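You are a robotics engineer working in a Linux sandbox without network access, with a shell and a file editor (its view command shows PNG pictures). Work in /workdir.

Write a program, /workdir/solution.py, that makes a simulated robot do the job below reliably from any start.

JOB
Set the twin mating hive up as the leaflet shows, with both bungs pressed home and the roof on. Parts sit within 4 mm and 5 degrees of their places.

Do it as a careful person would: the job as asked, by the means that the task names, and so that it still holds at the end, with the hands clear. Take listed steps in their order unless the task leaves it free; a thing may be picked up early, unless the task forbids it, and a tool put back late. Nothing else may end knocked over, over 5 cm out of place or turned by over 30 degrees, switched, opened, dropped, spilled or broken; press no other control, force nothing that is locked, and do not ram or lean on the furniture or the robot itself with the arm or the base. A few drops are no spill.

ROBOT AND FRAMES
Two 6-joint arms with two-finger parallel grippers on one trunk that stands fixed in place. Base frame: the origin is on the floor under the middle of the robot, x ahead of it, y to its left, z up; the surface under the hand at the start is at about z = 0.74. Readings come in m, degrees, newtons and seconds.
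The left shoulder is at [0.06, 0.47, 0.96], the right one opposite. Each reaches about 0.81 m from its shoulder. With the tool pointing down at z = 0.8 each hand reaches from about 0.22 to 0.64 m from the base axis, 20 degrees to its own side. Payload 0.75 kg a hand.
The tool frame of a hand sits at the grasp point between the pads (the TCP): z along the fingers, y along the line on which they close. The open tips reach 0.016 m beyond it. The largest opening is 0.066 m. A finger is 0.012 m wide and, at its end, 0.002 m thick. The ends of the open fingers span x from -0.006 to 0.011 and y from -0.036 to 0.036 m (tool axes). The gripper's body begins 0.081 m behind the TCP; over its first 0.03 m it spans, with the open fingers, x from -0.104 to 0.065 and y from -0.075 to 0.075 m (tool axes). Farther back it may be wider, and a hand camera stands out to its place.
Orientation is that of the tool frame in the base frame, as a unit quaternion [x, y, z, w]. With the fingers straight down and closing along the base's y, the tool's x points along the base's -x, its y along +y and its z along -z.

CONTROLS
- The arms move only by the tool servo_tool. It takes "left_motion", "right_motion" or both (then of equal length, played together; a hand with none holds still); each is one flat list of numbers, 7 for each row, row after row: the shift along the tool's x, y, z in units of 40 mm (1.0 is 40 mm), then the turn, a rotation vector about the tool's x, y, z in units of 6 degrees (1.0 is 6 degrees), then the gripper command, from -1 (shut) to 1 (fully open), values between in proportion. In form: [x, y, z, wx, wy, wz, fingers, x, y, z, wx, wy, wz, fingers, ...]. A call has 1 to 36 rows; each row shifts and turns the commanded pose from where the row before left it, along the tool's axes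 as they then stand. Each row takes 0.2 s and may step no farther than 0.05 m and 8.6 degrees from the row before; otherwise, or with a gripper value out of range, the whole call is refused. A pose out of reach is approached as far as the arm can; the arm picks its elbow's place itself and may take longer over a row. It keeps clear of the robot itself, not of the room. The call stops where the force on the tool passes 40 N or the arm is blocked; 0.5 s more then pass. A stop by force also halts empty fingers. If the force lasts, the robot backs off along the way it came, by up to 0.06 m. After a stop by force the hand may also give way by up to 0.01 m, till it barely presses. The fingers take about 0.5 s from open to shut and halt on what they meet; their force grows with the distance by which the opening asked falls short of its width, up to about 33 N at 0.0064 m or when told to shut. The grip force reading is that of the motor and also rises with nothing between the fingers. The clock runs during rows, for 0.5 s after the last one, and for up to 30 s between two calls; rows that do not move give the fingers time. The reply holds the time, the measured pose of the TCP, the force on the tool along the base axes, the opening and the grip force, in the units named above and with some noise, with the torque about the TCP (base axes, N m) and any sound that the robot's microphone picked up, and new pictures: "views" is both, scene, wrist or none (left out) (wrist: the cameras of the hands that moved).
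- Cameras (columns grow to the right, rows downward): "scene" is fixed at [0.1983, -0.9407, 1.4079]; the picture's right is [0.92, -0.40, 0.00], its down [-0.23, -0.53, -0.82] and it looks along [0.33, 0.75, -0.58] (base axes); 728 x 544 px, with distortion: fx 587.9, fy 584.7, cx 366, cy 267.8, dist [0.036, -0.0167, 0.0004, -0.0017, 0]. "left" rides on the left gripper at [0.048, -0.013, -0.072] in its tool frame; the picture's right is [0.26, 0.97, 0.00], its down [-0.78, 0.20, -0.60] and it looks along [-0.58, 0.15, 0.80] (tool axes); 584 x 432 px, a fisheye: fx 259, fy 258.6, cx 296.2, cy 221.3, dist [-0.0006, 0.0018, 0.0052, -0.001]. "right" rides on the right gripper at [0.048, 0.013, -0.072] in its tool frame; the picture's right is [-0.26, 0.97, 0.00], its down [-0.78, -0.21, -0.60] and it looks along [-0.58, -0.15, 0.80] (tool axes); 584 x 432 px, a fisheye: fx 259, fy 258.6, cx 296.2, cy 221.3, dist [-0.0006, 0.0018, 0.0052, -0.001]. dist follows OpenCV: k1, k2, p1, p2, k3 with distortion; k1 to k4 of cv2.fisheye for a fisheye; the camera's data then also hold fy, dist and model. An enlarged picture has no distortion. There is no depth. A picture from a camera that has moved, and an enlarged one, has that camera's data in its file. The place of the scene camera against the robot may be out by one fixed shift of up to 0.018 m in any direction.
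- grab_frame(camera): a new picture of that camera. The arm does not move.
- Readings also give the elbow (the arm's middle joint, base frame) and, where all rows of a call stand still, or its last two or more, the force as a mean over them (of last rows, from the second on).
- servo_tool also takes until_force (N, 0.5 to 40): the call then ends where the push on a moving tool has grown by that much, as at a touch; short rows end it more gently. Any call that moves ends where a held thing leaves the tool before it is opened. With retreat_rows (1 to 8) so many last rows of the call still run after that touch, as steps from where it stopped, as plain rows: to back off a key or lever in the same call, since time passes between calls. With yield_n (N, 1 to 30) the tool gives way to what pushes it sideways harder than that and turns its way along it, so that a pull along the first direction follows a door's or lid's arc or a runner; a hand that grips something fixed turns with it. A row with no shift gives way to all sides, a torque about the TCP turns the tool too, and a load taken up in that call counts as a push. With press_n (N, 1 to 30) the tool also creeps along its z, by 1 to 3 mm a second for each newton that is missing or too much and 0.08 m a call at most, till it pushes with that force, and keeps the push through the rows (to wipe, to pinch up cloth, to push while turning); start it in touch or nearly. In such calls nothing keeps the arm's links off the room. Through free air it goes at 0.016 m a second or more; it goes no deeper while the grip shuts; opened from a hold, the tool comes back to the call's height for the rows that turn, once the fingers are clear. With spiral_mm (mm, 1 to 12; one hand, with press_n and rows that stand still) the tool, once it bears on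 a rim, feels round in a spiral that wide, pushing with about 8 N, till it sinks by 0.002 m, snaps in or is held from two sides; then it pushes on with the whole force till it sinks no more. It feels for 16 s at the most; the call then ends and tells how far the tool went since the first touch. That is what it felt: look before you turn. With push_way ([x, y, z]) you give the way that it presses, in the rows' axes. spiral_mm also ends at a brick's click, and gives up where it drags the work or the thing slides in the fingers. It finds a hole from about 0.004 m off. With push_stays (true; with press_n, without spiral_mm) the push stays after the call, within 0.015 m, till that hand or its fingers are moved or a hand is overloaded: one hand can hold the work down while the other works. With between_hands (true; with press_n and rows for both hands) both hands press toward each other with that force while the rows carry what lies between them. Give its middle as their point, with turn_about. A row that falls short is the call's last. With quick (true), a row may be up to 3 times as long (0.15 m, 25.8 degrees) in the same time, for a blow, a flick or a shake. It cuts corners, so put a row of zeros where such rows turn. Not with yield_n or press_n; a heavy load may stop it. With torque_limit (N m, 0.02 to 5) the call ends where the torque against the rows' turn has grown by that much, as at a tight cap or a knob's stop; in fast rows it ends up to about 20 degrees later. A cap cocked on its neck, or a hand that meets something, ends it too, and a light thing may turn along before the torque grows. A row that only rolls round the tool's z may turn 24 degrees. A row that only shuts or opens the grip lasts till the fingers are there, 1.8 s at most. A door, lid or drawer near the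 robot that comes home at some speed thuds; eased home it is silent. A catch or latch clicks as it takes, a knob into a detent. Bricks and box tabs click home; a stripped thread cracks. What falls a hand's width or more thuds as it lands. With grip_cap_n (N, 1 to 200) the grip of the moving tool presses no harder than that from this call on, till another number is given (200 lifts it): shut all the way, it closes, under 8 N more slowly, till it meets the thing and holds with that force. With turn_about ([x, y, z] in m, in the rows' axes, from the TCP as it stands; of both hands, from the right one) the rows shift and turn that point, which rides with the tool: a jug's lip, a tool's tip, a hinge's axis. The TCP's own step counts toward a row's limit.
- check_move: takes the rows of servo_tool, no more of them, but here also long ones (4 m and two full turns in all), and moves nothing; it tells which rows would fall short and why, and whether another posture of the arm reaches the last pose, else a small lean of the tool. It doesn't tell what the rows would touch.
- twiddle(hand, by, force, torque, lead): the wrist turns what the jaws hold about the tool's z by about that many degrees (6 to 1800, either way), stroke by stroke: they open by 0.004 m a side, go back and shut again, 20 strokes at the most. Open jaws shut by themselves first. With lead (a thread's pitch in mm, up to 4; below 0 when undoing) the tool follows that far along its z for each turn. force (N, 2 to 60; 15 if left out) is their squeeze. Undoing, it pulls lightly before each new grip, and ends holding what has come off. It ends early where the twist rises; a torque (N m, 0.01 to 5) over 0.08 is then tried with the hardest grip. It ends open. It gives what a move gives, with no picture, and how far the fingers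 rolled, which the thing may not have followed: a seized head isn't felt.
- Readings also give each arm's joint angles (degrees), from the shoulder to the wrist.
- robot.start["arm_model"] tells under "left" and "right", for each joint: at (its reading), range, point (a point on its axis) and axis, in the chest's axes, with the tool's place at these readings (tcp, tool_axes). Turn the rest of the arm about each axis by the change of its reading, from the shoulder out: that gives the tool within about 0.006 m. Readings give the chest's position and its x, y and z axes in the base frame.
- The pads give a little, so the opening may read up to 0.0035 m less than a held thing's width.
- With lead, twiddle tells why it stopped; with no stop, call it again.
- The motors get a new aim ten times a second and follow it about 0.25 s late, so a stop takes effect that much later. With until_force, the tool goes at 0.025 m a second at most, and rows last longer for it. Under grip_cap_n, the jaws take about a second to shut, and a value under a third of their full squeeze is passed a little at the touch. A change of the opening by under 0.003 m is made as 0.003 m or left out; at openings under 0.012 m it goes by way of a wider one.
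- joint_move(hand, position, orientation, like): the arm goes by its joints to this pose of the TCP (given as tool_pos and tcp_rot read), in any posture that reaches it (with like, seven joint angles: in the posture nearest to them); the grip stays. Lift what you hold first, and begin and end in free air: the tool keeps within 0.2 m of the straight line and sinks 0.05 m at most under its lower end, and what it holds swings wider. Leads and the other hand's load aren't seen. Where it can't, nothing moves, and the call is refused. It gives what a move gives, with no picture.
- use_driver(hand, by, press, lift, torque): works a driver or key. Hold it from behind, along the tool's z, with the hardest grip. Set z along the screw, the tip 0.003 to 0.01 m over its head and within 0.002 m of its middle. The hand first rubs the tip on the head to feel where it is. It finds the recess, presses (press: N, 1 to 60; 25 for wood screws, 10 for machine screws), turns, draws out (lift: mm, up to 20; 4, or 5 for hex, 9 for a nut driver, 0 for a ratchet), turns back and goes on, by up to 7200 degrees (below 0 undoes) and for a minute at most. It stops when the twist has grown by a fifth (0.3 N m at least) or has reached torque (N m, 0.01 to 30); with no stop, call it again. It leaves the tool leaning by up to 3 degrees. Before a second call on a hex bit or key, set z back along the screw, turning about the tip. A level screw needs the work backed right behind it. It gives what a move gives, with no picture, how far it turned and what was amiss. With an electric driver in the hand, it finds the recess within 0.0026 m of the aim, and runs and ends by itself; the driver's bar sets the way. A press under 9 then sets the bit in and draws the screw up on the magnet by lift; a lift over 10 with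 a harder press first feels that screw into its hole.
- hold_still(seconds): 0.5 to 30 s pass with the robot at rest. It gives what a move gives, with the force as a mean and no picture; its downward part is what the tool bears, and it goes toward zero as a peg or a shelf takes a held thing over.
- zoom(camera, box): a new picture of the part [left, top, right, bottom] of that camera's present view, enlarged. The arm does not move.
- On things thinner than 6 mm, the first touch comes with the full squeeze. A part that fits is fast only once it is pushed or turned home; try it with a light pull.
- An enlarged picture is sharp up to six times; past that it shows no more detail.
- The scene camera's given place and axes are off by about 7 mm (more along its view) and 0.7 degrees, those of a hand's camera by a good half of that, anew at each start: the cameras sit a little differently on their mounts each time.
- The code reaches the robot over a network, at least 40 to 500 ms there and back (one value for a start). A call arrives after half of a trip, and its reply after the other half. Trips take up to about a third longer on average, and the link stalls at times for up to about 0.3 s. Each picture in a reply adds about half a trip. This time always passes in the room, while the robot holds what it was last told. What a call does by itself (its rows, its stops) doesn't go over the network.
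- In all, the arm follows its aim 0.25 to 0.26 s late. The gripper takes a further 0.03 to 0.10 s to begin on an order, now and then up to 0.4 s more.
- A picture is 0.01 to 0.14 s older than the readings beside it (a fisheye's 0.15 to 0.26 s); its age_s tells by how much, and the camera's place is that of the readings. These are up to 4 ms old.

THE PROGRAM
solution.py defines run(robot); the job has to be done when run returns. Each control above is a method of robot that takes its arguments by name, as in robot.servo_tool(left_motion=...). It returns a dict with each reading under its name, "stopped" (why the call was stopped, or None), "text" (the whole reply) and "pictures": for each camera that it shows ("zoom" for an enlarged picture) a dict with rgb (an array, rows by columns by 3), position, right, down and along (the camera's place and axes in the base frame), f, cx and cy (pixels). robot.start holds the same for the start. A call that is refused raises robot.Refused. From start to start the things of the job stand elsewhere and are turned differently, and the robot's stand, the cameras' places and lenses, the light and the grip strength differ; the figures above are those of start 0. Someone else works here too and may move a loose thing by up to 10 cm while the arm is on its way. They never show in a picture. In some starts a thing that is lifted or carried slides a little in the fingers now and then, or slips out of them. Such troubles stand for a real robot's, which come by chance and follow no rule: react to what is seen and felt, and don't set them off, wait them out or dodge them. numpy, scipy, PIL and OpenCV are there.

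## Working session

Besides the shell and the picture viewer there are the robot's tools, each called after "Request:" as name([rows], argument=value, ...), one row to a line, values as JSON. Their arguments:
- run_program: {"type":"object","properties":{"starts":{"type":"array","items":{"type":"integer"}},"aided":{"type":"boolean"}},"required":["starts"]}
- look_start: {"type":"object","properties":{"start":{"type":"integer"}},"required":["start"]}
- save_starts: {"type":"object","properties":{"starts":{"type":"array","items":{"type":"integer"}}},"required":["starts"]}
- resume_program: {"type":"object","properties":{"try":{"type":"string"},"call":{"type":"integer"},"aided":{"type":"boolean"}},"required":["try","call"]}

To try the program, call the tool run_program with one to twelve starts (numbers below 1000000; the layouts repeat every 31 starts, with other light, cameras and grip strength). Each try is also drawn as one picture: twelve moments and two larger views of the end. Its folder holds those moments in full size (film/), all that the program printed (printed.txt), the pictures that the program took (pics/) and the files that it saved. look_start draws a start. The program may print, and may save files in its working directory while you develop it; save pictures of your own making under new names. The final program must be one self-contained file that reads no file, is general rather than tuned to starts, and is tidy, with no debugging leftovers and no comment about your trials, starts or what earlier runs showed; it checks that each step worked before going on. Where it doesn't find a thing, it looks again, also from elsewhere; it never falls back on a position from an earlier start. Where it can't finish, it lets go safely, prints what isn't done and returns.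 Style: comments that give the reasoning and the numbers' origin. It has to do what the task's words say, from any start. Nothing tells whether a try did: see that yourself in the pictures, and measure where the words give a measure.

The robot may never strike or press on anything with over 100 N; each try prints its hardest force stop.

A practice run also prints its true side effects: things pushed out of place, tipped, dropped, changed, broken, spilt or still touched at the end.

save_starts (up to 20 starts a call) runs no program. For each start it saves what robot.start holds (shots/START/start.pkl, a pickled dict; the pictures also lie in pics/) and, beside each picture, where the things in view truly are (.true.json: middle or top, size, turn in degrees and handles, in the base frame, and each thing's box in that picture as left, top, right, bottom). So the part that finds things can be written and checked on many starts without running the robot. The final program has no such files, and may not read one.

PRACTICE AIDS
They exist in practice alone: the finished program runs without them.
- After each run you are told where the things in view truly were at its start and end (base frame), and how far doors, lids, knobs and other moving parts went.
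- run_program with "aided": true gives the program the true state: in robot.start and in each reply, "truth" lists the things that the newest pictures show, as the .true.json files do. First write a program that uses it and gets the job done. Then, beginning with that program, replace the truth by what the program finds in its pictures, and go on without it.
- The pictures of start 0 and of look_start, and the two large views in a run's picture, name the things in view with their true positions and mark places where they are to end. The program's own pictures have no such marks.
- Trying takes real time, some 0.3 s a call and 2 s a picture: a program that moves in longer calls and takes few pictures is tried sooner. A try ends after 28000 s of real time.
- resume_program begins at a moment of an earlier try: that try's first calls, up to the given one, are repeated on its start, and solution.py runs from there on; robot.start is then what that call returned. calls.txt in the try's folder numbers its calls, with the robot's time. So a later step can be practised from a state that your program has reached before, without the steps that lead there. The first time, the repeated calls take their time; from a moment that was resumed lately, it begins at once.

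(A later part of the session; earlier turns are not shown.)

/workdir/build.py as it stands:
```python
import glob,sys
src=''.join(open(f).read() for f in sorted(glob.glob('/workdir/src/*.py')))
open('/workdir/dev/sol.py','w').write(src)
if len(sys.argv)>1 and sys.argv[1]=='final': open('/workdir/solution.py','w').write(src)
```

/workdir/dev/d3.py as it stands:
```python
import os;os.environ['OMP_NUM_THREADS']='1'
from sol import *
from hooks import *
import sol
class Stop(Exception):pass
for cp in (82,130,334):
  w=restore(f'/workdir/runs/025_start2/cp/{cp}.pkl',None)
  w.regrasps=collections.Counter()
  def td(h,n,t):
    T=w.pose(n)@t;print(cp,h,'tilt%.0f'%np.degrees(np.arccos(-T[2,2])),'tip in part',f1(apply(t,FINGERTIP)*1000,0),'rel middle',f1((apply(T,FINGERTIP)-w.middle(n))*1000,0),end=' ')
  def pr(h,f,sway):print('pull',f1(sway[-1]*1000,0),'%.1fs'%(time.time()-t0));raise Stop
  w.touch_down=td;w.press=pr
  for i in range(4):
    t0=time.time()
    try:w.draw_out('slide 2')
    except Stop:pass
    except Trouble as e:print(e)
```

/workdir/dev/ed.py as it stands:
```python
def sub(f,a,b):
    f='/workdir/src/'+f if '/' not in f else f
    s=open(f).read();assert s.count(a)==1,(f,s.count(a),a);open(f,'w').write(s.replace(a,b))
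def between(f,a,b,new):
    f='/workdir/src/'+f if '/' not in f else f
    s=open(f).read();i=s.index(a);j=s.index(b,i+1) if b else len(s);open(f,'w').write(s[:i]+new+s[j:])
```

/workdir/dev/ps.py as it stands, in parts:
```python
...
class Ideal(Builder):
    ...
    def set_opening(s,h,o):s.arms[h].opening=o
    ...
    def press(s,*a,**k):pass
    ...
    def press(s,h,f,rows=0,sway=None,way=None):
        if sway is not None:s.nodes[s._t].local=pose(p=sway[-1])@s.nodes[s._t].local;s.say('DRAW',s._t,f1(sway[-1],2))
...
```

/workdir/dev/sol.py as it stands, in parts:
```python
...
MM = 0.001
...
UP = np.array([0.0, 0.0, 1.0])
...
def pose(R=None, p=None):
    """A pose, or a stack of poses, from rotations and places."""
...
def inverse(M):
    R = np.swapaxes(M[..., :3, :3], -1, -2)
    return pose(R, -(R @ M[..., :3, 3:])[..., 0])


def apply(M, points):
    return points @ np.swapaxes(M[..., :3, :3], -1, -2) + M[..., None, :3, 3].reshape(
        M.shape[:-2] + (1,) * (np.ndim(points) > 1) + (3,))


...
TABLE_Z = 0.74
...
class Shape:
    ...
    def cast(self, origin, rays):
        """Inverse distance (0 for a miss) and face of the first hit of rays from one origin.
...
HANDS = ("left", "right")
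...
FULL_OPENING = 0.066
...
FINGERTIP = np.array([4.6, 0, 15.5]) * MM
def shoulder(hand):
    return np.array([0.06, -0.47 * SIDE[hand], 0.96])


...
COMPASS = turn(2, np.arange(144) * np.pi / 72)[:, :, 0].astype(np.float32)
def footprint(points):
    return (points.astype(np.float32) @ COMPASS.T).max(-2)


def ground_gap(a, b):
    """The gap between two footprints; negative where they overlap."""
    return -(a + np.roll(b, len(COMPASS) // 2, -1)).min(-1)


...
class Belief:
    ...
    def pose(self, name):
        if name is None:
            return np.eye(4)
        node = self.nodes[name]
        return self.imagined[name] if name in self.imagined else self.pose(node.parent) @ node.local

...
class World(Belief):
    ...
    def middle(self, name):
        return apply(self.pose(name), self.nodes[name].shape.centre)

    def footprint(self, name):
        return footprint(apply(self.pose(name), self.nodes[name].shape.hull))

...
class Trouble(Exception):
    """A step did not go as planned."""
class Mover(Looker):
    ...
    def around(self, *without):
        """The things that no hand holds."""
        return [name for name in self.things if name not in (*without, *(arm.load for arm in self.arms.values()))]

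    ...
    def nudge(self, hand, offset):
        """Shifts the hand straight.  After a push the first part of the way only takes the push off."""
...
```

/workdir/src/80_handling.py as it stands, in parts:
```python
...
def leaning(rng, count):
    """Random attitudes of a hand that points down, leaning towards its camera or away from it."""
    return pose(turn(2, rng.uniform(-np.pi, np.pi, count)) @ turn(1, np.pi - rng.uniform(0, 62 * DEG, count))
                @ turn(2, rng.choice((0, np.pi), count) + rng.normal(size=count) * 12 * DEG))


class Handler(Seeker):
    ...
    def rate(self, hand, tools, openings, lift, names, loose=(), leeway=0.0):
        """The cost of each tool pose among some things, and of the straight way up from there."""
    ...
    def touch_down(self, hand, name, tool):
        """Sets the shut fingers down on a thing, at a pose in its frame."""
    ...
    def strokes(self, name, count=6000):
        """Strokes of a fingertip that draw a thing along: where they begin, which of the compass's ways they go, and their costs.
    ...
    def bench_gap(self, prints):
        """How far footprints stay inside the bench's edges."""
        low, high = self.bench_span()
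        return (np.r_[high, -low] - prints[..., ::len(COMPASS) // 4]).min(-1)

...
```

View /workdir/v/a.png

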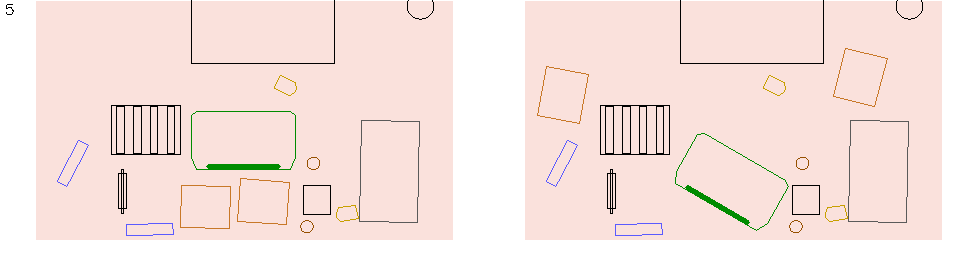

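```bash
cd /workdir/dev && python - <<'EOF'
from ed import *
between('80_handling.py','''    def strokes(self, name, count=6000):''','''        self.nudge(hand, 0.05 * UP)
        self.set_opening(hand, FULL_OPENING)''','''    def stroke_starts(self, name, ways):
        """Where a fingertip may begin to draw a thing each of some ways, and the costs: on its top, or behind it as a rake."""
        rng, shape, M, eye = self.rng, self.nodes[name].shape, self.pose(name), self.middle(name) + UP
        behind = (shape.radius + 0.03) * rng.uniform(size=(len(ways), 1)) ** 2 - 5 * MM
        rays = rng.normal(size=ways.shape) * [2 * MM, 2 * MM, 0] - behind * ways - UP
        nearness, faces = shape.cast(apply(inverse(M), eye), rays @ M[:3, :3])
        spots = eye + rays / np.where(nearness > 0, nearness, 1 / (eye[2] - TABLE_Z))[:, None]
        # Borne on from above, the thing stays upright while the finger's push, with friction, points well inside its foot.
        hull = apply(M, shape.hull)
        foot = footprint(hull[hull[:, 2] < hull[:, 2].min() + 3 * MM])
        aims = np.stack([spots, spots + (spots[:, 2:] - hull[:, 2].min()) * ways], 1)
        tipping = np.maximum(0.01 + ground_gap(foot, footprint(aims[:, :, None])).max(1), 0) / MM
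        on_top = np.where(shape.normals[faces] @ M[2, :3] > 0.8, tipping + rng.uniform(0, 6), np.inf)
        return spots, np.where(nearness > 0, on_top, 0)

    def draw_out(self, name):
        """Draws a thing that no hand can take over the bench by a fingertip: nearer, and into the open."""
        others, pulls, plans = self.around(name), 0.08 * COMPASS, []
        swept = np.maximum(self.footprint(name) + pulls @ COMPASS.T, self.footprint(name))
        rooms = np.min([self.bench_gap(swept)] + [ground_gap(swept, self.footprint(other)) for other in others], axis=0)
        for hand in HANDS:
            far = np.linalg.norm((self.middle(name) + pulls - shoulder(hand))[:, :2], axis=1)
            worth = np.clip(0.02 - rooms, 0, 0.04) / 0.005 + far / 0.01
            ways = self.rng.choice(np.argsort(worth)[:len(pulls) // 4], 20000)
            spots, cost = self.stroke_starts(name, COMPASS[ways])
            tools = pose(p=spots + 4 * MM * UP) @ leaning(self.rng, len(spots)) @ pose(p=-FINGERTIP)
            cost += worth[ways] + self.rate(hand, tools, 0, 0.02, self.around())
            best = np.argsort(cost)[:200]
            tools, some = tools[best], pulls[ways[best]]
            cost = cost[best] + sum(self.rate(hand, pose(p=share * some) @ tools, 0, 0.02, others) for share in (0.5, 1))
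            plans.append((cost.min(), hand, tools[np.argmin(cost)], some[np.argmin(cost)]))
        cost, hand, tool, pull = min(plans, key=lambda plan: plan[0])
        if not np.isfinite(cost):
            raise Trouble(f"no hand can get at the {name}")
        self.touch_down(hand, name, inverse(self.pose(name)) @ tool)
        self.press(hand, 2, sway=np.outer(np.linspace(0, 1, 20), pull))
''')
EOF
cd .. && python build.py; cd dev; (python d3.py > /tmp/p0.txt; python ps.py 5 > /tmp/p1.txt 2>&1 &  O=/tmp/b.png python ps.py 7 > /tmp/p2.txt 2>&1; wait); cat /tmp/p0.txt /tmp/p1.txt /tmp/p2.txt
```

```text
82 right tilt22 tip in part (-44 -12 26) rel middle (44 -1 -1) pull (-80 3 0) 7.7s
82 right tilt21 tip in part (-48 -8 18) rel middle (48 -9 -1) pull (-79 10 0) 7.6s
82 right tilt25 tip in part (-51 -16 34) rel middle (51 8 -1) pull (-79 -14 0) 8.4s
82 right tilt20 tip in part (-50 -14 30) rel middle (50 3 -1) pull (-80 -3 0) 7.6s
130 right tilt16 tip in part (-26 -64 20) rel middle (58 1 -8) pull (-80 0 0) 12.1s
130 right tilt17 tip in part (-24 -61 18) rel middle (55 -0 -8) pull (-80 0 0) 11.9s
130 right tilt9 tip in part (-12 -44 27) rel middle (33 4 -8) pull (-80 -3 0) 11.6s
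130 right tilt12 tip in part (-15 -47 27) rel middle (37 5 -8) pull (-80 -3 0) 11.9s
334 right tilt25 tip in part (4 -30 -21) rel middle (50 2 -14) pull (-80 -7 0) 5.7s
334 right tilt19 tip in part (13 -18 25) rel middle (2 -3 -14) pull (-69 -40 0) 6.0s
334 right tilt31 tip in part (-1 -37 -27) rel middle (58 9 -14) pull (-79 -10 0) 5.6s
334 right tilt15 tip in part (13 -17 24) rel middle (3 -4 -14) pull (-76 -24 0) 5.7s
5 None 78s L:cover1[5] down(0.68 0.49) R:cover2[5] down(0.73 -0.36) DRAGl8(0.44 0.01)-120 L:divider[1] set79/30 L:feeder2[4] set68/15 L:feeder1[4] set56/23 L:frame4[2] set59/23 L:frame3[2] set86/30 L:frame2[4] set75/30 L:frame1[4] set59/15 R:slide1[11] pass set97/38 t57 DRAW slide 2 (-0.06 -0.05 0.00) R:slide2[15] pass set122/53 R:cover2[3] set78/23 L:cover1[3] set65/15 R:bung2[1] set67/8 t1 R:bung1[3] set46/30 t9 R:roof[2] set55/15
7 None 83s L:cover1[2] down(0.37 0.17) R:cover2[4] down(0.67 -0.52) DRAGr8(0.45 -0.05)-150 L:divider[2] set59/30 L:feeder1[5] set56/22 L:feeder2[5] set59/23 L:frame4[4] set61/30 L:frame3[4] set68/38 L:frame2[5] set60/30 L:frame1[5] set57/30 R:slide1[9] pass set89/30 t38 DRAW slide 2 (-0.06 0.05 0.00) t36 DRAW slide 2 (-0.07 0.04 0.00) t42 DRAW slide 2 (-0.06 -0.05 0.00) R:slide2[14] pass set93/30 L:cover1[2] set68/38 R:cover2[2] set96/38 R:bung1[1] set88/15 t2 R:bung2[2] set51/23 t20 R:roof[1] set85/30
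```

```bash
cd /workdir && python build.py && cp dev/run_full.py solution.py && cat solution.py && rm -rf bak/src_026 && cp -r src bak/src_026 && df -h /workdir | tail -1; du -sh runs
```

```text
import os;os.environ['OMP_NUM_THREADS']='1'
import sys;sys.path.insert(0,'/workdir/dev')
from sol import *
from hooks import *
import sol,resource
def run(robot):
    install();install2();install3();sol.run(Recorder(robot));log('END real %.0f cpu %.0f MEM'%(time.time()-T0,time.process_time()),resource.getrusage(0).ru_maxrss/1e3)
/dev/vda        252G  5.7G   76G   7% /
4.0G	runs
```

Request:
run_program(starts=[5,7,2,3,9,12], aided=true)

```text
start 5: the program ran to its end; ended at 889 s after 353 calls; force stops 0; side effects: none; picture: runs/026_start5/film.png
truly, at the start (base frame, m): twin mating hive middle [0.55, 0.006, 0.797], turned -90.0 degrees; divider middle [0.405, 0.352, 0.8], turned 0.0 degrees; mini frame middle [0.58, 0.357, 0.799], turned 0.0 degrees; mini frame middle [0.58, 0.309, 0.799], turned 0.0 degrees; mini frame middle [0.58, 0.261, 0.799], turned 0.0 degrees; mini frame middle [0.58, 0.213, 0.799], turned 0.0 degrees; mini feeder middle [0.296, 0.273, 0.78], turned -89.0 degrees; queen guard slide middle [0.341, -0.289, 0.744], turned -170.0 degrees; inner cover middle [0.36, 0.114, 0.752], turned -1.0 degrees; mini feeder middle [0.485, 0.494, 0.78], turned 152.0 degrees; queen guard slide middle [0.706, -0.117, 0.744], turned -23.0 degrees; inner cover middle [0.375, -0.052, 0.752], turned -4.0 degrees; mating hive roof middle [0.462, -0.411, 0.775], turned -1.0 degrees; cork bung middle [0.304, -0.176, 0.749], turned -13.0 degrees; cork bung middle [0.485, -0.194, 0.749], turned -157.0 degrees
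truly, at the end (base frame, m): twin mating hive middle [0.427, 0.02, 0.797], turned 178.0 degrees; divider middle [0.427, 0.01, 0.802], turned 88.0 degrees; mini frame middle [0.58, 0.357, 0.799], turned 0.0 degrees; mini frame middle [0.58, 0.309, 0.799], turned 0.0 degrees; mini frame middle [0.58, 0.261, 0.799], turned 0.0 degrees; mini frame middle [0.58, 0.213, 0.799], turned 0.0 degrees; mini feeder middle [0.522, 0.006, 0.809], turned 88.0 degrees; queen guard slide middle [0.341, -0.289, 0.744], turned -170.0 degrees; inner cover middle [0.72, 0.461, 0.752], turned 52.0 degrees; mini feeder middle [0.33, 0.014, 0.809], turned 88.0 degrees; queen guard slide middle [0.706, -0.117, 0.744], turned -23.0 degrees; inner cover middle [0.733, -0.479, 0.752], turned -82.0 degrees; mating hive roof middle [0.462, -0.411, 0.775], turned -1.0 degrees; cork bung middle [0.304, -0.176, 0.749], turned -13.0 degrees; cork bung middle [0.485, -0.194, 0.749], turned -157.0 degrees; comb section middle [0.369, 1.022, 0.794], turned -89.0 degrees
Not done: the frame 3 is not where it was.  Still to be set: frame, slide, cover, bung, roof.

start 7: the program ran to its end; ended at 1542 s after 634 calls; force stops 0; side effects: none; picture: runs/026_start7/film.png
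truly, at the start (base frame, m): twin mating hive middle [0.56, -0.05, 0.797], turned -90.0 degrees; divider middle [0.405, 0.302, 0.8], turned 0.0 degrees; mini frame middle [0.58, 0.307, 0.799], turned 0.0 degrees; mini frame middle [0.58, 0.259, 0.799], turned 0.0 degrees; mini frame middle [0.58, 0.211, 0.799], turned 0.0 degrees; mini frame middle [0.58, 0.163, 0.799], turned 0.0 degrees; mini feeder middle [0.523, 0.407, 0.78], turned -12.0 degrees; queen guard slide middle [0.298, -0.18, 0.752], turned 147.0 degrees; inner cover middle [0.383, 0.074, 0.752], turned 16.0 degrees; mini feeder middle [0.347, 0.41, 0.78], turned -14.0 degrees; queen guard slide middle [0.706, -0.206, 0.744], turned 22.0 degrees; inner cover middle [0.388, -0.108, 0.752], turned -9.0 degrees; mating hive roof middle [0.46, -0.442, 0.775], turned -144.0 degrees; cork bung middle [0.606, -0.242, 0.749], turned -60.0 degrees; cork bung middle [0.684, -0.367, 0.749], turned -35.0 degrees
truly, at the end (base frame, m): twin mating hive middle [0.435, 0.011, 0.797], turned 8.0 degrees; divider middle [0.434, 0.02, 0.802], turned 98.0 degrees; mini frame middle [0.458, 0.024, 0.804], turned -82.0 degrees; mini frame middle [0.41, 0.018, 0.804], turned -82.0 degrees; mini frame middle [0.493, 0.028, 0.804], turned -82.0 degrees; mini frame middle [0.376, 0.012, 0.804], turned -82.0 degrees; mini feeder middle [0.339, 0.007, 0.809], turned 98.0 degrees; queen guard slide middle [0.505, -0.055, 0.777], turned 8.0 degrees; inner cover middle [0.364, 0.193, 0.752], turned -83.0 degrees; mini feeder middle [0.529, 0.034, 0.809], turned 98.0 degrees; queen guard slide middle [0.738, -0.219, 0.752], turned 8.0 degrees; inner cover middle [0.668, -0.523, 0.752], turned -54.0 degrees; mating hive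 roof middle [0.46, -0.442, 0.775], turned -144.0 degrees; cork bung middle [0.606, -0.242, 0.749], turned -60.0 degrees; cork bung middle [0.684, -0.367, 0.749], turned -35.0 degrees; comb section middle [0.369, 0.972, 0.794], turned -89.0 degrees
Not done: the right hand missed the slide 1.  Still to be set: slide, cover, bung, roof.

start 2: the program ran to its end; ended at 1593 s after 648 calls; force stops 0; side effects: none; picture: runs/026_start2/film.png
truly, at the start (base frame, m): twin mating hive middle [0.574, -0.093, 0.797], turned -95.0 degrees; divider middle [0.405, 0.252, 0.8], turned 0.0 degrees; mini frame middle [0.58, 0.257, 0.799], turned 0.0 degrees; mini frame middle [0.58, 0.209, 0.799], turned 0.0 degrees; mini frame middle [0.58, 0.161, 0.799], turned 0.0 degrees; mini frame middle [0.58, 0.113, 0.799], turned 0.0 degrees; mini feeder middle [0.576, 0.356, 0.78], turned 37.0 degrees; queen guard slide middle [0.521, -0.337, 0.744], turned 55.0 degrees; inner cover middle [0.38, 0.01, 0.752], turned -19.0 degrees; mini feeder middle [0.393, 0.156, 0.78], turned 13.0 degrees; queen guard slide middle [0.657, -0.372, 0.744], turned -180.0 degrees; inner cover middle [0.399, -0.174, 0.752], turned 1.0 degrees; mating hive roof middle [0.565, -0.525, 0.775], turned -171.0 degrees; cork bung middle [0.368, -0.393, 0.749], turned 82.0 degrees; cork bung middle [0.599, -0.284, 0.749], turned 83.0 degrees; comb section middle [0.369, 0.922, 0.794], turned -89.0 degrees
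truly, at the end (base frame, m): twin mating hive middle [0.389, 0.006, 0.797], turned -91.0 degrees; divider middle [0.399, 0.006, 0.802], turned 179.0 degrees; mini frame middle [0.4, 0.03, 0.804], turned -1.0 degrees; mini frame middle [0.398, -0.054, 0.804], turned -1.0 degrees; mini frame middle [0.399, 0.065, 0.804], turned -1.0 degrees; mini frame middle [0.399, -0.019, 0.804], turned -1.0 degrees; mini feeder middle [0.4, 0.101, 0.809], turned -1.0 degrees; queen guard slide middle [0.313, -0.053, 0.777], turned -91.0 degrees; mini feeder middle [0.398, -0.09, 0.809], turned -1.0 degrees; queen guard slide middle [0.315, 0.067, 0.777], turned -91.0 degrees; mating hive roof middle [0.4, 0.006, 0.875], turned -91.0 degrees; comb section middle [0.369, 0.922, 0.794], turned -89.0 degrees; comb section middle [0.451, 0.922, 0.794], turned -90.0 degrees; comb section middle [0.533, 0.922, 0.794], turned -88.0 degrees

start 3: the program ran to its end; ended at 1463 s after 643 calls; force stops 0; side effects: none; picture: runs/026_start3/film.png
truly, at the start (base frame, m): twin mating hive middle [0.621, 0.052, 0.797], turned -76.0 degrees; divider middle [0.405, 0.402, 0.8], turned 0.0 degrees; mini frame middle [0.58, 0.407, 0.799], turned 0.0 degrees; mini frame middle [0.58, 0.359, 0.799], turned 0.0 degrees; mini frame middle [0.58, 0.311, 0.799], turned 0.0 degrees; mini frame middle [0.58, 0.263, 0.799], turned 0.0 degrees; mini feeder middle [0.307, 0.375, 0.78], turned -92.0 degrees; queen guard slide middle [0.318, -0.178, 0.744], turned 11.0 degrees; inner cover middle [0.371, 0.184, 0.752], turned 15.0 degrees; mini feeder middle [0.489, 0.517, 0.78], turned -107.0 degrees; queen guard slide middle [0.375, -0.236, 0.744], turned 152.0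 degrees; inner cover middle [0.375, -0.013, 0.752], turned 1.0 degrees; mating hive roof middle [0.596, -0.373, 0.775], turned 121.0 degrees; cork bung middle [0.339, -0.288, 0.749], turned 46.0 degrees; cork bung middle [0.717, -0.166, 0.749], turned 29.0 degrees
truly, at the end (base frame, m): twin mating hive middle [0.44, 0.084, 0.797], turned -167.0 degrees; divider middle [0.441, 0.075, 0.802], turned 103.0 degrees; mini frame middle [0.466, 0.081, 0.804], turned -77.0 degrees; mini frame middle [0.418, 0.069, 0.804], turned -77.0 degrees; mini frame middle [0.385, 0.061, 0.804], turned -77.0 degrees; mini frame middle [0.5, 0.087, 0.804], turned -76.0 degrees; mini feeder middle [0.535, 0.095, 0.809], turned 103.0 degrees; queen guard slide middle [0.364, 0.143, 0.777], turned -167.0 degrees; inner cover middle [0.418, 0.28, 0.752], turned 1.0 degrees; mini feeder middle [0.349, 0.053, 0.809], turned -77.0 degrees; queen guard slide middle [0.481, 0.17, 0.777], turned -167.0 degrees; inner cover middle [0.373, -0.424, 0.752], turned 11.0 degrees; mating hive roof middle [0.596, -0.373, 0.775], turned 121.0 degrees; cork bung middle [0.339, -0.288, 0.749], turned 46.0 degrees; cork bung middle [0.717, -0.166, 0.749], turned 29.0 degrees; comb section middle [0.369, 1.072, 0.794], turned -89.0 degrees
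Not done: the right hand missed the divider.  Still to be set: divider, cover, bung, roof.

start 9: the program ran to its end; ended at 915 s after 379 calls; force stops 0; side effects: none; picture: runs/026_start9/film.png
truly, at the start (base frame, m): twin mating hive middle [0.611, 0.045, 0.797], turned 85.0 degrees; divider middle [0.405, 0.402, 0.8], turned 0.0 degrees; mini frame middle [0.58, 0.407, 0.799], turned 0.0 degrees; mini frame middle [0.58, 0.359, 0.799], turned 0.0 degrees; mini frame middle [0.58, 0.311, 0.799], turned 0.0 degrees; mini frame middle [0.58, 0.263, 0.799], turned 0.0 degrees; mini feeder middle [0.425, 0.247, 0.78], turned -8.0 degrees; queen guard slide middle [0.32, -0.183, 0.752], turned -139.0 degrees; inner cover middle [0.399, 0.134, 0.752], turned -2.0 degrees; mini feeder middle [0.372, 0.33, 0.78], turned 3.0 degrees; queen guard slide middle [0.489, -0.155, 0.744], turned 81.0 degrees; inner cover middle [0.382, -0.032, 0.752], turned 0.0 degrees; mating hive roof middle [0.524, -0.372, 0.775], turned -105.0 degrees; cork bung middle [0.356, -0.261, 0.749], turned 91.0 degrees; cork bung middle [0.692, -0.171, 0.749], turned -25.0 degrees
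truly, at the end (base frame, m): twin mating hive middle [0.428, 0.016, 0.797], turned 4.0 degrees; divider middle [0.427, 0.026, 0.802], turned -86.0 degrees; mini frame middle [0.58, 0.407, 0.799], turned 0.0 degrees; mini frame middle [0.58, 0.359, 0.799], turned 0.0 degrees; mini frame middle [0.58, 0.311, 0.799], turned 0.0 degrees; mini frame middle [0.58, 0.263, 0.799], turned 0.0 degrees; mini feeder middle [0.332, 0.02, 0.809], turned -86.0 degrees; queen guard slide middle [0.32, -0.183, 0.752], turned -139.0 degrees; inner cover middle [0.735, 0.518, 0.752], turned -59.0 degrees; mini feeder middle [0.522, 0.032, 0.809], turned -86.0 degrees; queen guard slide middle [0.489, -0.155, 0.744], turned 81.0 degrees; inner cover middle [0.328, -0.401, 0.752], turned 177.0 degrees; mating hive roof middle [0.524, -0.372, 0.775], turned -105.0 degrees; cork bung middle [0.356, -0.261, 0.749], turned 91.0 degrees; cork bung middle [0.692, -0.171, 0.749], turned -25.0 degrees
Not done: the frame 3 is not where it was.  Still to be set: frame, slide, cover, bung, roof.

start 12: the program ran to its end; ended at 1294 s after 623 calls; force stops 0; side effects: none; picture: runs/026_start12/film.png
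truly, at the start (base frame, m): twin mating hive middle [0.507, -0.05, 0.797], turned -91.0 degrees; divider middle [0.355, 0.302, 0.8], turned 0.0 degrees; mini frame middle [0.53, 0.307, 0.799], turned 0.0 degrees; mini frame middle [0.53, 0.259, 0.799], turned 0.0 degrees; mini frame middle [0.53, 0.211, 0.799], turned 0.0 degrees; mini frame middle [0.53, 0.163, 0.799], turned 0.0 degrees; mini feeder middle [0.337, 0.175, 0.78], turned -173.0 degrees; queen guard slide middle [0.289, -0.255, 0.775], turned -90.0 degrees; inner cover middle [0.307, 0.05, 0.752], turned 6.0 degrees; mini feeder middle [0.321, 0.36, 0.78], turned -163.0 degrees; queen guard slide middle [0.42, -0.242, 0.744], turned 58.0 degrees; inner cover middle [0.328, -0.126, 0.752], turned 4.0 degrees; mating hive roof middle [0.43, -0.473, 0.775], turned 121.0 degrees; cork bung middle [0.536, -0.249, 0.749], turned -146.0 degrees; cork bung middle [0.61, -0.25, 0.749], turned -47.0 degrees
truly, at the end (base frame, m): twin mating hive middle [0.509, -0.051, 0.797], turned -90.0 degrees; divider middle [0.518, -0.051, 0.802], turned 0.0 degrees; mini frame middle [0.518, -0.11, 0.804], turned 180.0 degrees; mini frame middle [0.518, -0.075, 0.804], turned 180.0 degrees; mini frame middle [0.518, -0.027, 0.804], turned 0.0 degrees; mini frame middle [0.518, 0.009, 0.804], turned 0.0 degrees; mini feeder middle [0.519, 0.044, 0.809], turned 180.0 degrees; queen guard slide middle [0.434, -0.11, 0.777], turned -90.0 degrees; inner cover middle [0.518, -0.114, 0.862], turned -91.0 degrees; mini feeder middle [0.519, -0.148, 0.809], turned 180.0 degrees; queen guard slide middle [0.434, 0.01, 0.777], turned -90.0 degrees; inner cover middle [0.518, 0.01, 0.862], turned 90.0 degrees; mating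 hive roof middle [0.518, -0.05, 0.875], turned 90.0 degrees; comb section middle [0.319, 0.972, 0.794], turned -89.0 degrees; comb section middle [0.401, 0.972, 0.794], turned -90.0 degrees
```

```bash
cd /workdir; for s in 5 9 7 3 2 12; do dev/hl 026_start$s | cut -c1-2200; echo; done
```

```text
026_start5 #29L:cover2 putdown [#40 L arm row 7 (L): held thing L tool; commanded ] seek #48L:cover2 putdown #69R:cover1 putdown #88R:hive [#91 frame 3 is not where it was] seek #99R:hive haul #133L:divider set OK. #171L:feeder2 set ~ OK. #201L:feeder1 set ~ OK. #231L:frame3 [#235 frame 3 is not where it was] seek #243L:frame3 [#247 frame 3 is not where it was] seek #256L:frame3 [#260 frame 3 is not where it was] seek drawout touch [#272 frame 3 is not where it was] seek #280L:frame3 [#283 frame 3 is not where it was] seek #291L:frame3 [#295 frame 3 is not where it was] seek #305L:frame3 [#308 frame 3 is not where it was] seek drawout touch [#320 frame 3 is not where it was] seek #328R:frame3 [#336 R hand missed frame 3] #341R:frame3 [#345 frame 3 is not where it was] seek END real 1223 cpu 234 MEM 425.188

026_start9 #29L:cover2 putdown #51R:cover1 putdown #71R:hive haul #107L:divider [#112 divider is not where it was] seek #120L:divider [#130 divider is not where it was] refitT set ~ OK. #155L:feeder2 set ~ ~ OK. #185L:feeder1 [#188 frame 2 is not where it was] seek #197L:feeder1 set OK. #232L:frame3 [#236 frame 2 is not where it was] seek drawout touch ~ seek #263L:frame3 [#266 frame 2 is not where it was] seek #275L:frame3 [#283 L hand missed frame 3] #288L:frame3 [#293 frame 2 is not where it was] seek #302L:frame3 [#306 frame 3 is not where it was] seek #315L:frame1 [#319 frame 1 is not where it was] seek #328L:frame1 [#332 frame 1 is not where it was] seek #341L:frame3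 [#344 frame 3 is not where it was] seek #352L:frame3 [#364 L hand missed frame 3] #369L:frame3 [#374 frame 3 is not where it was] END real 1256 cpu 213 MEM 424.592

026_start7 #30L:cover2 putdown #50R:cover1 putdown #71L:hive haul #105R:hive haul #131L:divider set OK. #163L:feeder2 set OK. #191L:feeder1 set OK. #215L:frame4 set OK. #242L:frame3 set OK. #271L:frame2 set OK. #300L:frame1 set OK. #328R:slide2 set ~ OK. drawout touch ~ drawout touch ~ drawout touch ~ drawout touch ~ drawout touch ~ drawout touch ~ drawout touch ~ drawout touch ~ #488R:slide1 [#496 R hand missed slide 1] #501R:slide1 [#509 R hand missed slide 1] #514R:slide1 [#523 R hand missed slide 1] #528R:slide1 [#536 R hand missed slide 1] #541R:slide1 [#550 R hand missed slide 1] #555R:slide1 [#563 R hand missed slide 1] #568R:slide1 [#575 R hand missed slide 1] #580R:slide1 [#588 R hand missed slide 1] #593R:slide1 [#601 R hand missed slide 1] #606R:slide1 [#614 R hand missed slide 1] #619R:slide1 [#628 R hand missed slide 1] END real 2177 cpu 215 MEM 358.184

026_start3 #31R:cover2 putdown #51L:cover1 putdown #72L:hive haul #108L:divider set ~ ~ ~ OK. #143L:feeder2 set ~ ~ OK. #173L:feeder1 set OK. #200L:frame4 set OK. #228L:frame3 set OK. #256L:frame2 set OK. #303L:frame1 set OK. #335R:slide2 pass #346L:slide2 set OK. #381R:slide1 pass #393L:slide1 set ~ OK. [#434 divider does not sit R] OK. #448L:divider [#456 L hand does not get round divider] drawout touch ~ drawout touch ~ [#496 divider is not where it was] seek drawout touch ~ drawout touch ~ #535R:divider [#544 R hand missed divider] #549R:divider [#555 divider is not where it was] seek #566R:divider [#570 divider has moved] #575R:divider [#580 divider has moved] #585R:divider [#595 R hand missed divider] #600R:divider [#609 R hand missed divider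] #614R:divider [#623 R hand missed divider] #628R:divider [#636 R hand missed divider] END real 2243 cpu 247 MEM 426.968

026_start2 #33L:feeder1 putdown #54L:cover2 putdown #75R:cover1 putdown #95R:hive haul #135L:divider set OK. #172L:feeder2 set OK. #203L:feeder1 pass #216R:feeder1 set OK. #247L:frame2 set OK. #273L:frame3 set ~ OK. #301L:frame4 set OK. #326L:frame1 set OK. #354R:slide1 pass #367L:slide1 set OK. drawout touch ~ #417R:slide2 pass #429L:slide2 set OK. #463R:cover1 set OK. #490L:cover2 set OK. #520R:bung1 set OK. touch <snap> OK. #568R:bung2 set ~ OK. touch <snap> OK. #617R:roof set OK. END real 2461 cpu 215 MEM 355.976

026_start12 #33L:divider set ~ OK. #67L:feeder1 set OK. #95L:feeder2 pass #107R:feeder2 set OK. #138L:frame1 set OK. #168L:frame2 set ~ OK. #195L:frame4 pass #210R:frame4 set OK. #243L:frame3 pass #256R:frame3 set [#289 frame 3 does not sit R] #293R:frame3 set OK. #321R:slide1 set ~ ~ OK. #350R:slide2 pass #365L:slide2 set [#378 L arm finds no free way] set [#381 L arm finds no free way] putdown #394L:slide2 set ~ ~ OK. #429R:cover1 set OK. #455R:cover2 set OK. #485R:bung2 set ~ OK. touch <snap> OK. #534R:bung1 set OK. touch <snap> OK. #595R:roof set OK. END real 2056 cpu 159 MEM 364.848
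```

```bash
cd /workdir && grep -n "frame [0-9]\|rack" runs/026_start5/log.txt | cut -c1-175 | awk -F'#' '{print}' | head -90
```

```text
10:   find #5 scene f542 full rack: [s0.75 f0.98 m0.47 n363 (566 289)] [s0.29 f0.85 m-1.54 n450 (362 -31)] [s0.30 f0.84 m-1.59 n450 (361 -31)]
11:   find #6 scene f2846 full rack: [s0.88 f0.94 m0.81 n450 (566 289)] [s0.87 f0.94 m0.80 n450 (566 289)] [s0.54 f0.87 m-0.66 n450 (566 337)]
12: enter full rack (566.3 288.9 740.0)(-179.4 -0.0 0.0) 
50:   track #20 left hive True s0.64/0.70 n450 s0.62/0.67 n450 d (23.5 14.7 33.0) (0.3 -4.6 0.4)
51:   track #20 left rack True s0.67/0.50 n326 s0.68/0.52 n323 d (-1.8 1.5 -2.9) (0.2 0.2 -0.1)
52:   track #20 left frame 1 True s1.00/2.75 n104 d (-0.8 0.2 0.2) (-0.1 0.1 0.0)
53:   track #20 left frame 2 True s0.92/1.80 n179 d (-0.5 0.3 -0.0) (-0.3 -0.0 0.1)
54:   track #20 left frame 3 True s0.76/0.90 n190 s0.77/0.92 n190 d (-0.2 0.5 0.1) (-0.1 -0.1 -0.0)
55:   track #20 left frame 4 True s0.83/1.53 n163 s0.81/1.50 n157 d (-0.2 0.4 0.0) (-0.2 -0.0 0.1)
56:   track #20 left cover 2 True s0.85/1.97 n34 d (-1.0 0.8 0.6) (-0.0 0.1 -0.1)
57:   track #20 left feeder 1 True s0.95/2.37 n300 d (1.3 -0.5 0.5) (-0.0 0.0 0.1)
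58:   track #20 left feeder 2 True s0.73/0.62 n146 s0.79/0.69 n144 d (-0.1 -1.4 -0.1) (-0.1 -0.0 0.1)
59:   track #20 left divider stand True s0.88/1.45 n95 d (0.1 0.1 -0.1) (-0.1 -0.0 -0.2)
60:   track #20 left divider True s0.86/1.08 n127 d (0.3 -1.2 0.2) (0.4 -0.0 0.0)
63:   track #22 left roof True s0.96/2.18 n73 d (4.3 0.7 -1.2) (0.2 -0.2 0.1)
64:   track #22 left hive True s0.70/1.07 n450 s0.70/1.08 n450 d (0.1 0.1 0.3) (-0.0 0.1 -0.1)
65:   track #22 left rack True s0.56/-0.03 n353 s0.57/0.03 n355 d (-0.8 0.2 -0.5) (0.0 0.1 -0.1)
66:   track #22 left frame 1 True s0.85/1.45 n156 s0.85/1.47 n156 d (0.5 -0.8 0.4) (-0.2 -0.1 -0.0)
67:   track #22 left frame 2 True s0.87/1.71 n188 d (-0.0 -0.4 0.1) (0.0 0.0 -0.0)
68:   track #22 left frame 3 True s0.68/0.77 n190 s0.68/0.73 n179 d (-0.2 -0.3 -0.0) (-0.1 0.0 0.1)
69:   track #22 left frame 4 True s0.87/1.86 n54 d (-0.1 -0.1 -0.0) (0.0 -0.0 -0.0)
70:   track #22 left cover 1 True s0.88/1.60 n190 d (0.1 -0.8 0.3) (-0.0 0.0 0.0)
71:   track #22 left cover 2 True s0.92/2.08 n367 d (-0.0 -0.6 0.3) (0.0 0.0 0.0)
72:   track #22 left feeder 1 True s0.85/1.18 n255 d (-0.3 0.0 0.0) (-0.0 0.0 -0.0)
73:   track #22 left divider stand None s0.41/-0.68 n133 s0.44/-0.58 n134 s0.43/-0.57 n134 d (0.0 0.0 0.0) (0.0 0.0 0.0)
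74:   track #22 left divider True s0.94/1.77 n154 d (-0.1 0.1 0.5) (-0.1 0.0 -0.0)
75:   track #22 left bung 1 True s0.78/0.99 n46 s0.80/1.13 n49 d (-0.3 0.3 -0.5) (0.0 0.0 0.1)
79:   track #25 right roof True s0.99/2.60 n362 d (-4.0 -10.4 0.7) (1.0 -0.6 -3.7)
80:   track #25 right hive True s0.66/0.55 n450 s0.66/0.62 n450 d (-0.0 -0.3 2.7) (-0.0 0.4 -0.0)
81:   track #25 right slide stand True s0.86/1.06 n104 d (-0.2 0.2 -0.1) (-0.0 0.0 0.0)
82:   track #25 right slide 1 True s0.72/1.05 n74 s0.69/1.07 n72 d (-0.1 1.0 1.9) (0.0 -0.0 -0.0)
83:   track #25 right slide 2 None s0.30/-0.97 n109 s0.39/-0.66 n111 s0.42/-0.06 n103 d (0.0 0.0 0.0) (0.0 0.0 0.0)
84:   track #25 right bung 1 True s0.74/0.70 n43 s0.75/0.83 n44 d (0.1 0.1 0.0) (-0.0 -0.0 0.2)
86:   track #27 right roof True s0.89/1.33 n318 d (-2.3 -0.7 -1.8) (-0.0 0.1 -0.0)
87:   track #27 right hive True s0.65/0.63 n450 s0.66/0.68 n450 d (-0.4 -0.7 0.4) (-0.1 0.0 0.1)
88:   track #27 right frame 3 None s0.68/1.00 n25 s0.79/1.21 n24 d (0.0 0.0 0.0) (0.0 0.0 0.0)
89:   track #27 right frame 4 True s0.83/1.53 n54 s0.81/1.51 n53 d (-0.1 0.0 0.0) (-0.0 -0.0 -0.0)
90:   track #27 right cover 1 True s0.91/2.01 n354 d (0.2 0.4 -0.2) (0.0 -0.0 -0.0)
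91:   track #27 right cover 2 True s0.82/1.49 n131 s0.84/1.55 n129 d (0.2 -0.0 -0.3) (-0.0 -0.0 0.0)
92:   track #27 right slide stand True s0.60/-0.11 n335 s0.58/-0.14 n336 d (0.0 -0.2 -0.0) (-0.0 -0.0 0.0)
93:   track #27 right slide 2 None s0.28/-0.96 n257 s0.33/-0.66 n234 s0.37/-0.49 n247 d (0.0 0.0 0.0) (0.0 0.0 0.0)
94:   track #27 right bung 1 True s0.86/1.30 n56 d (-0.3 0.3 -0.3) (0.0 0.0 0.0)
95:   track #27 right bung 2 True s1.00/1.94 n55 d (-0.8 0.0 -0.7) (0.0 -0.0 0.0)
97:   track #28 scene roof True s1.00/2.46 n450 d (0.0 0.0 -0.1) (-0.0 -0.0 -0.0)
98:   track #28 scene hive True s0.82/1.46 n450 s0.83/1.48 n450 d (0.0 0.0 -0.0) (0.0 0.0 -0.0)
99:   track #28 scene frame 1 True s0.69/0.12 n42 s0.79/0.23 n42 d (0.0 0.0 0.0) (0.0 -0.0 -0.0)
100:   track #28 scene frame 2 True s0.81/1.09 n54 s0.70/0.73 n54 d (-0.0 0.0 0.0) (0.0 -0.0 -0.0)
101:   track #28 scene frame 3 True s0.86/1.42 n66 d (-0.0 0.0 0.0) (0.0 -0.0 -0.0)
102:   track #28 scene frame 4 True s0.93/1.78 n74 d (0.0 0.0 -0.0) (0.0 -0.0 -0.0)
103:   track #28 scene cover 1 True s0.87/1.49 n215 d (-0.0 -0.0 0.0) (0.0 0.0 0.0)
104:   track #28 scene cover 2 True s0.84/1.43 n160 s0.84/1.43 n160 d (-0.0 -0.1 0.0) (0.0 0.0 0.0)
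105:   track #28 scene feeder 1 True s0.63/0.20 n91 s0.69/0.23 n96 d (0.1 -0.0 0.0) (0.0 -0.0 0.0)
106:   track #28 scene slide 1 True s0.63/0.81 n73 s0.67/0.99 n75 d (0.0 -0.0 -0.1) (0.0 0.0 -0.0)
107:   track #28 scene slide 2 True s0.54/0.58 n54 s0.61/0.77 n54 s0.68/1.11 n50 d (0.0 -2.0 -2.1) (-4.0 0.1 0.6)
108:   track #28 scene bung 1 True s0.80/0.97 n41 s0.80/0.98 n41 d (-0.0 0.0 -0.0) (-0.0 -0.0 0.0)
109:   track #28 scene bung 2 True s0.85/0.97 n41 d (-0.0 0.0 -0.0) (0.0 -0.0 -0.2)
114:   track #32 left hive True s0.72/0.89 n450 s0.73/0.91 n450 d (1.6 -0.7 1.3) (0.2 -0.1 -0.0)
115:   track #32 left cover 1 True s0.78/1.31 n124 s0.79/1.27 n126 d (0.2 -0.2 0.4) (0.0 0.3 0.1)
116:   track #32 left cover 2 True s1.00/2.05 n450 d (0.1 -0.0 0.2) (0.0 0.2 -0.0)
118:   track #34 left cover 2 True s0.99/2.08 n450 d (0.1 -0.0 0.3) (-0.2 -0.0 -0.1)
124:   track #39 left cover 2 True s0.98/1.68 n450 d (-0.0 -1.1 0.7) (-0.4 -0.2 0.1)
139:   track #48 scene roof True s0.99/2.46 n450 d (0.0 0.0 -0.0) (-0.0 -0.0 0.0)
140:   track #48 scene hive True s0.80/1.31 n450 s0.81/1.37 n450 d (0.0 0.0 -0.0) (-0.0 0.0 -0.0)
141:   track #48 scene frame 1 True s0.72/0.14 n61 s0.71/0.11 n62 d (-0.1 -0.0 -0.0) (0.0 -0.0 -0.0)
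142:   track #48 scene frame 2 True s0.81/1.17 n64 s0.77/0.96 n62 d (0.0 0.0 0.0) (0.0 0.0 -0.0)
143:   track #48 scene frame 3 True s0.86/1.37 n66 d (0.0 0.0 0.0) (0.0 -0.0 -0.0)
144:   track #48 scene frame 4 True s0.93/1.71 n74 d (0.0 0.0 0.0) (0.0 -0.0 -0.0)
145:   track #48 scene cover 1 True s0.85/1.45 n215 s0.86/1.47 n215 d (-0.0 -0.0 0.0) (0.0 0.0 0.0)
146:   track #48 scene feeder 1 True s0.76/0.78 n166 s0.76/0.81 n167 d (0.1 -0.0 -0.0) (-0.0 -0.0 0.0)
147:   track #48 scene feeder 2 True s0.65/0.48 n104 s0.69/0.56 n99 d (0.0 -0.0 0.0) (0.0 0.0 -0.0)
148:   track #48 scene divider True s0.78/0.81 n72 s0.84/1.06 n80 d (-0.0 -0.0 -0.0) (-0.0 0.0 0.0)
149:   track #48 scene slide 1 True s0.64/0.88 n73 s0.66/0.98 n74 d (0.0 0.0 -0.1) (0.0 0.0 -0.0)
150:   track #48 scene slide 2 True s0.68/1.07 n50 s0.71/1.19 n48 d (-0.0 -0.3 0.1) (-0.2 0.0 -0.2)
151:   track #48 scene bung 1 True s0.88/1.22 n41 d (-0.0 0.0 -0.0) (-0.0 -0.0 -0.1)
152:   track #48 scene bung 2 True s0.88/1.35 n41 d (-0.0 0.0 -0.0) (0.0 -0.0 -0.1)
153:   track #48 scene cover 2 True s0.76/0.85 n181 s0.76/0.89 n181 d (-0.0 0.1 0.1) (0.0 0.0 -0.0)
157:   track #51 left hive True s0.75/0.73 n48 s0.73/0.73 n48 d (0.8 0.3 1.4) (0.2 -0.2 -0.1)
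158:   track #51 left feeder 1 True s0.80/0.93 n142 s0.90/1.09 n125 d (0.4 -1.2 0.8) (-0.0 0.2 0.3)
159:   track #51 left cover 2 True s0.44/-0.29 n450 s0.55/0.31 n450 s0.54/0.20 n450 d (1.1 5.9 -0.5) (-0.0 -0.1 -0.0)
161:   track #53 left cover 2 True s0.58/0.43 n450 s0.59/0.46 n450 d (-0.1 0.5 -0.7) (-0.1 -0.2 0.0)
167:   track #58 left cover 2 True s0.87/1.62 n450 d (-0.6 2.6 3.7) (1.1 0.6 0.6)
171:   track #60 left rack True s0.65/0.52 n397 s0.66/0.53 n397 d (-1.4 1.2 0.3) (-0.3 -0.2 0.0)
172:   track #60 left frame 1 True s0.70/0.86 n239 s0.70/0.84 n236 d (0.1 -0.1 1.4) (0.0 0.1 -0.0)
173:   track #60 left frame 2 True s0.86/1.31 n43 d (0.7 0.1 -0.1) (-0.0 -0.1 -0.0)
174:   track #60 left feeder 2 True s1.00/1.37 n44 d (0.0 0.9 -0.7) (0.1 0.0 0.2)
175:   track #60 left cover 2 True s0.85/1.62 n450 d (0.1 0.0 -0.1) (-0.1 -0.1 -0.0)
183:   track #67 left cover 2 True s0.96/1.77 n450 d (0.4 -0.2 -0.6) (-0.2 -0.2 -0.0)
185:   track #68 scene roof True s1.00/2.47 n450 d (0.0 0.0 -0.0) (-0.0 -0.0 -0.0)
186:   track #68 scene hive True s0.82/1.40 n450 s0.83/1.47 n450 d (0.0 0.0 -0.0) (0.0 0.0 -0.0)
187:   track #68 scene frame 1 True s0.80/0.65 n61 s0.82/0.79 n61 d (-0.0 0.0 -0.0) (0.0 -0.0 0.0)
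```

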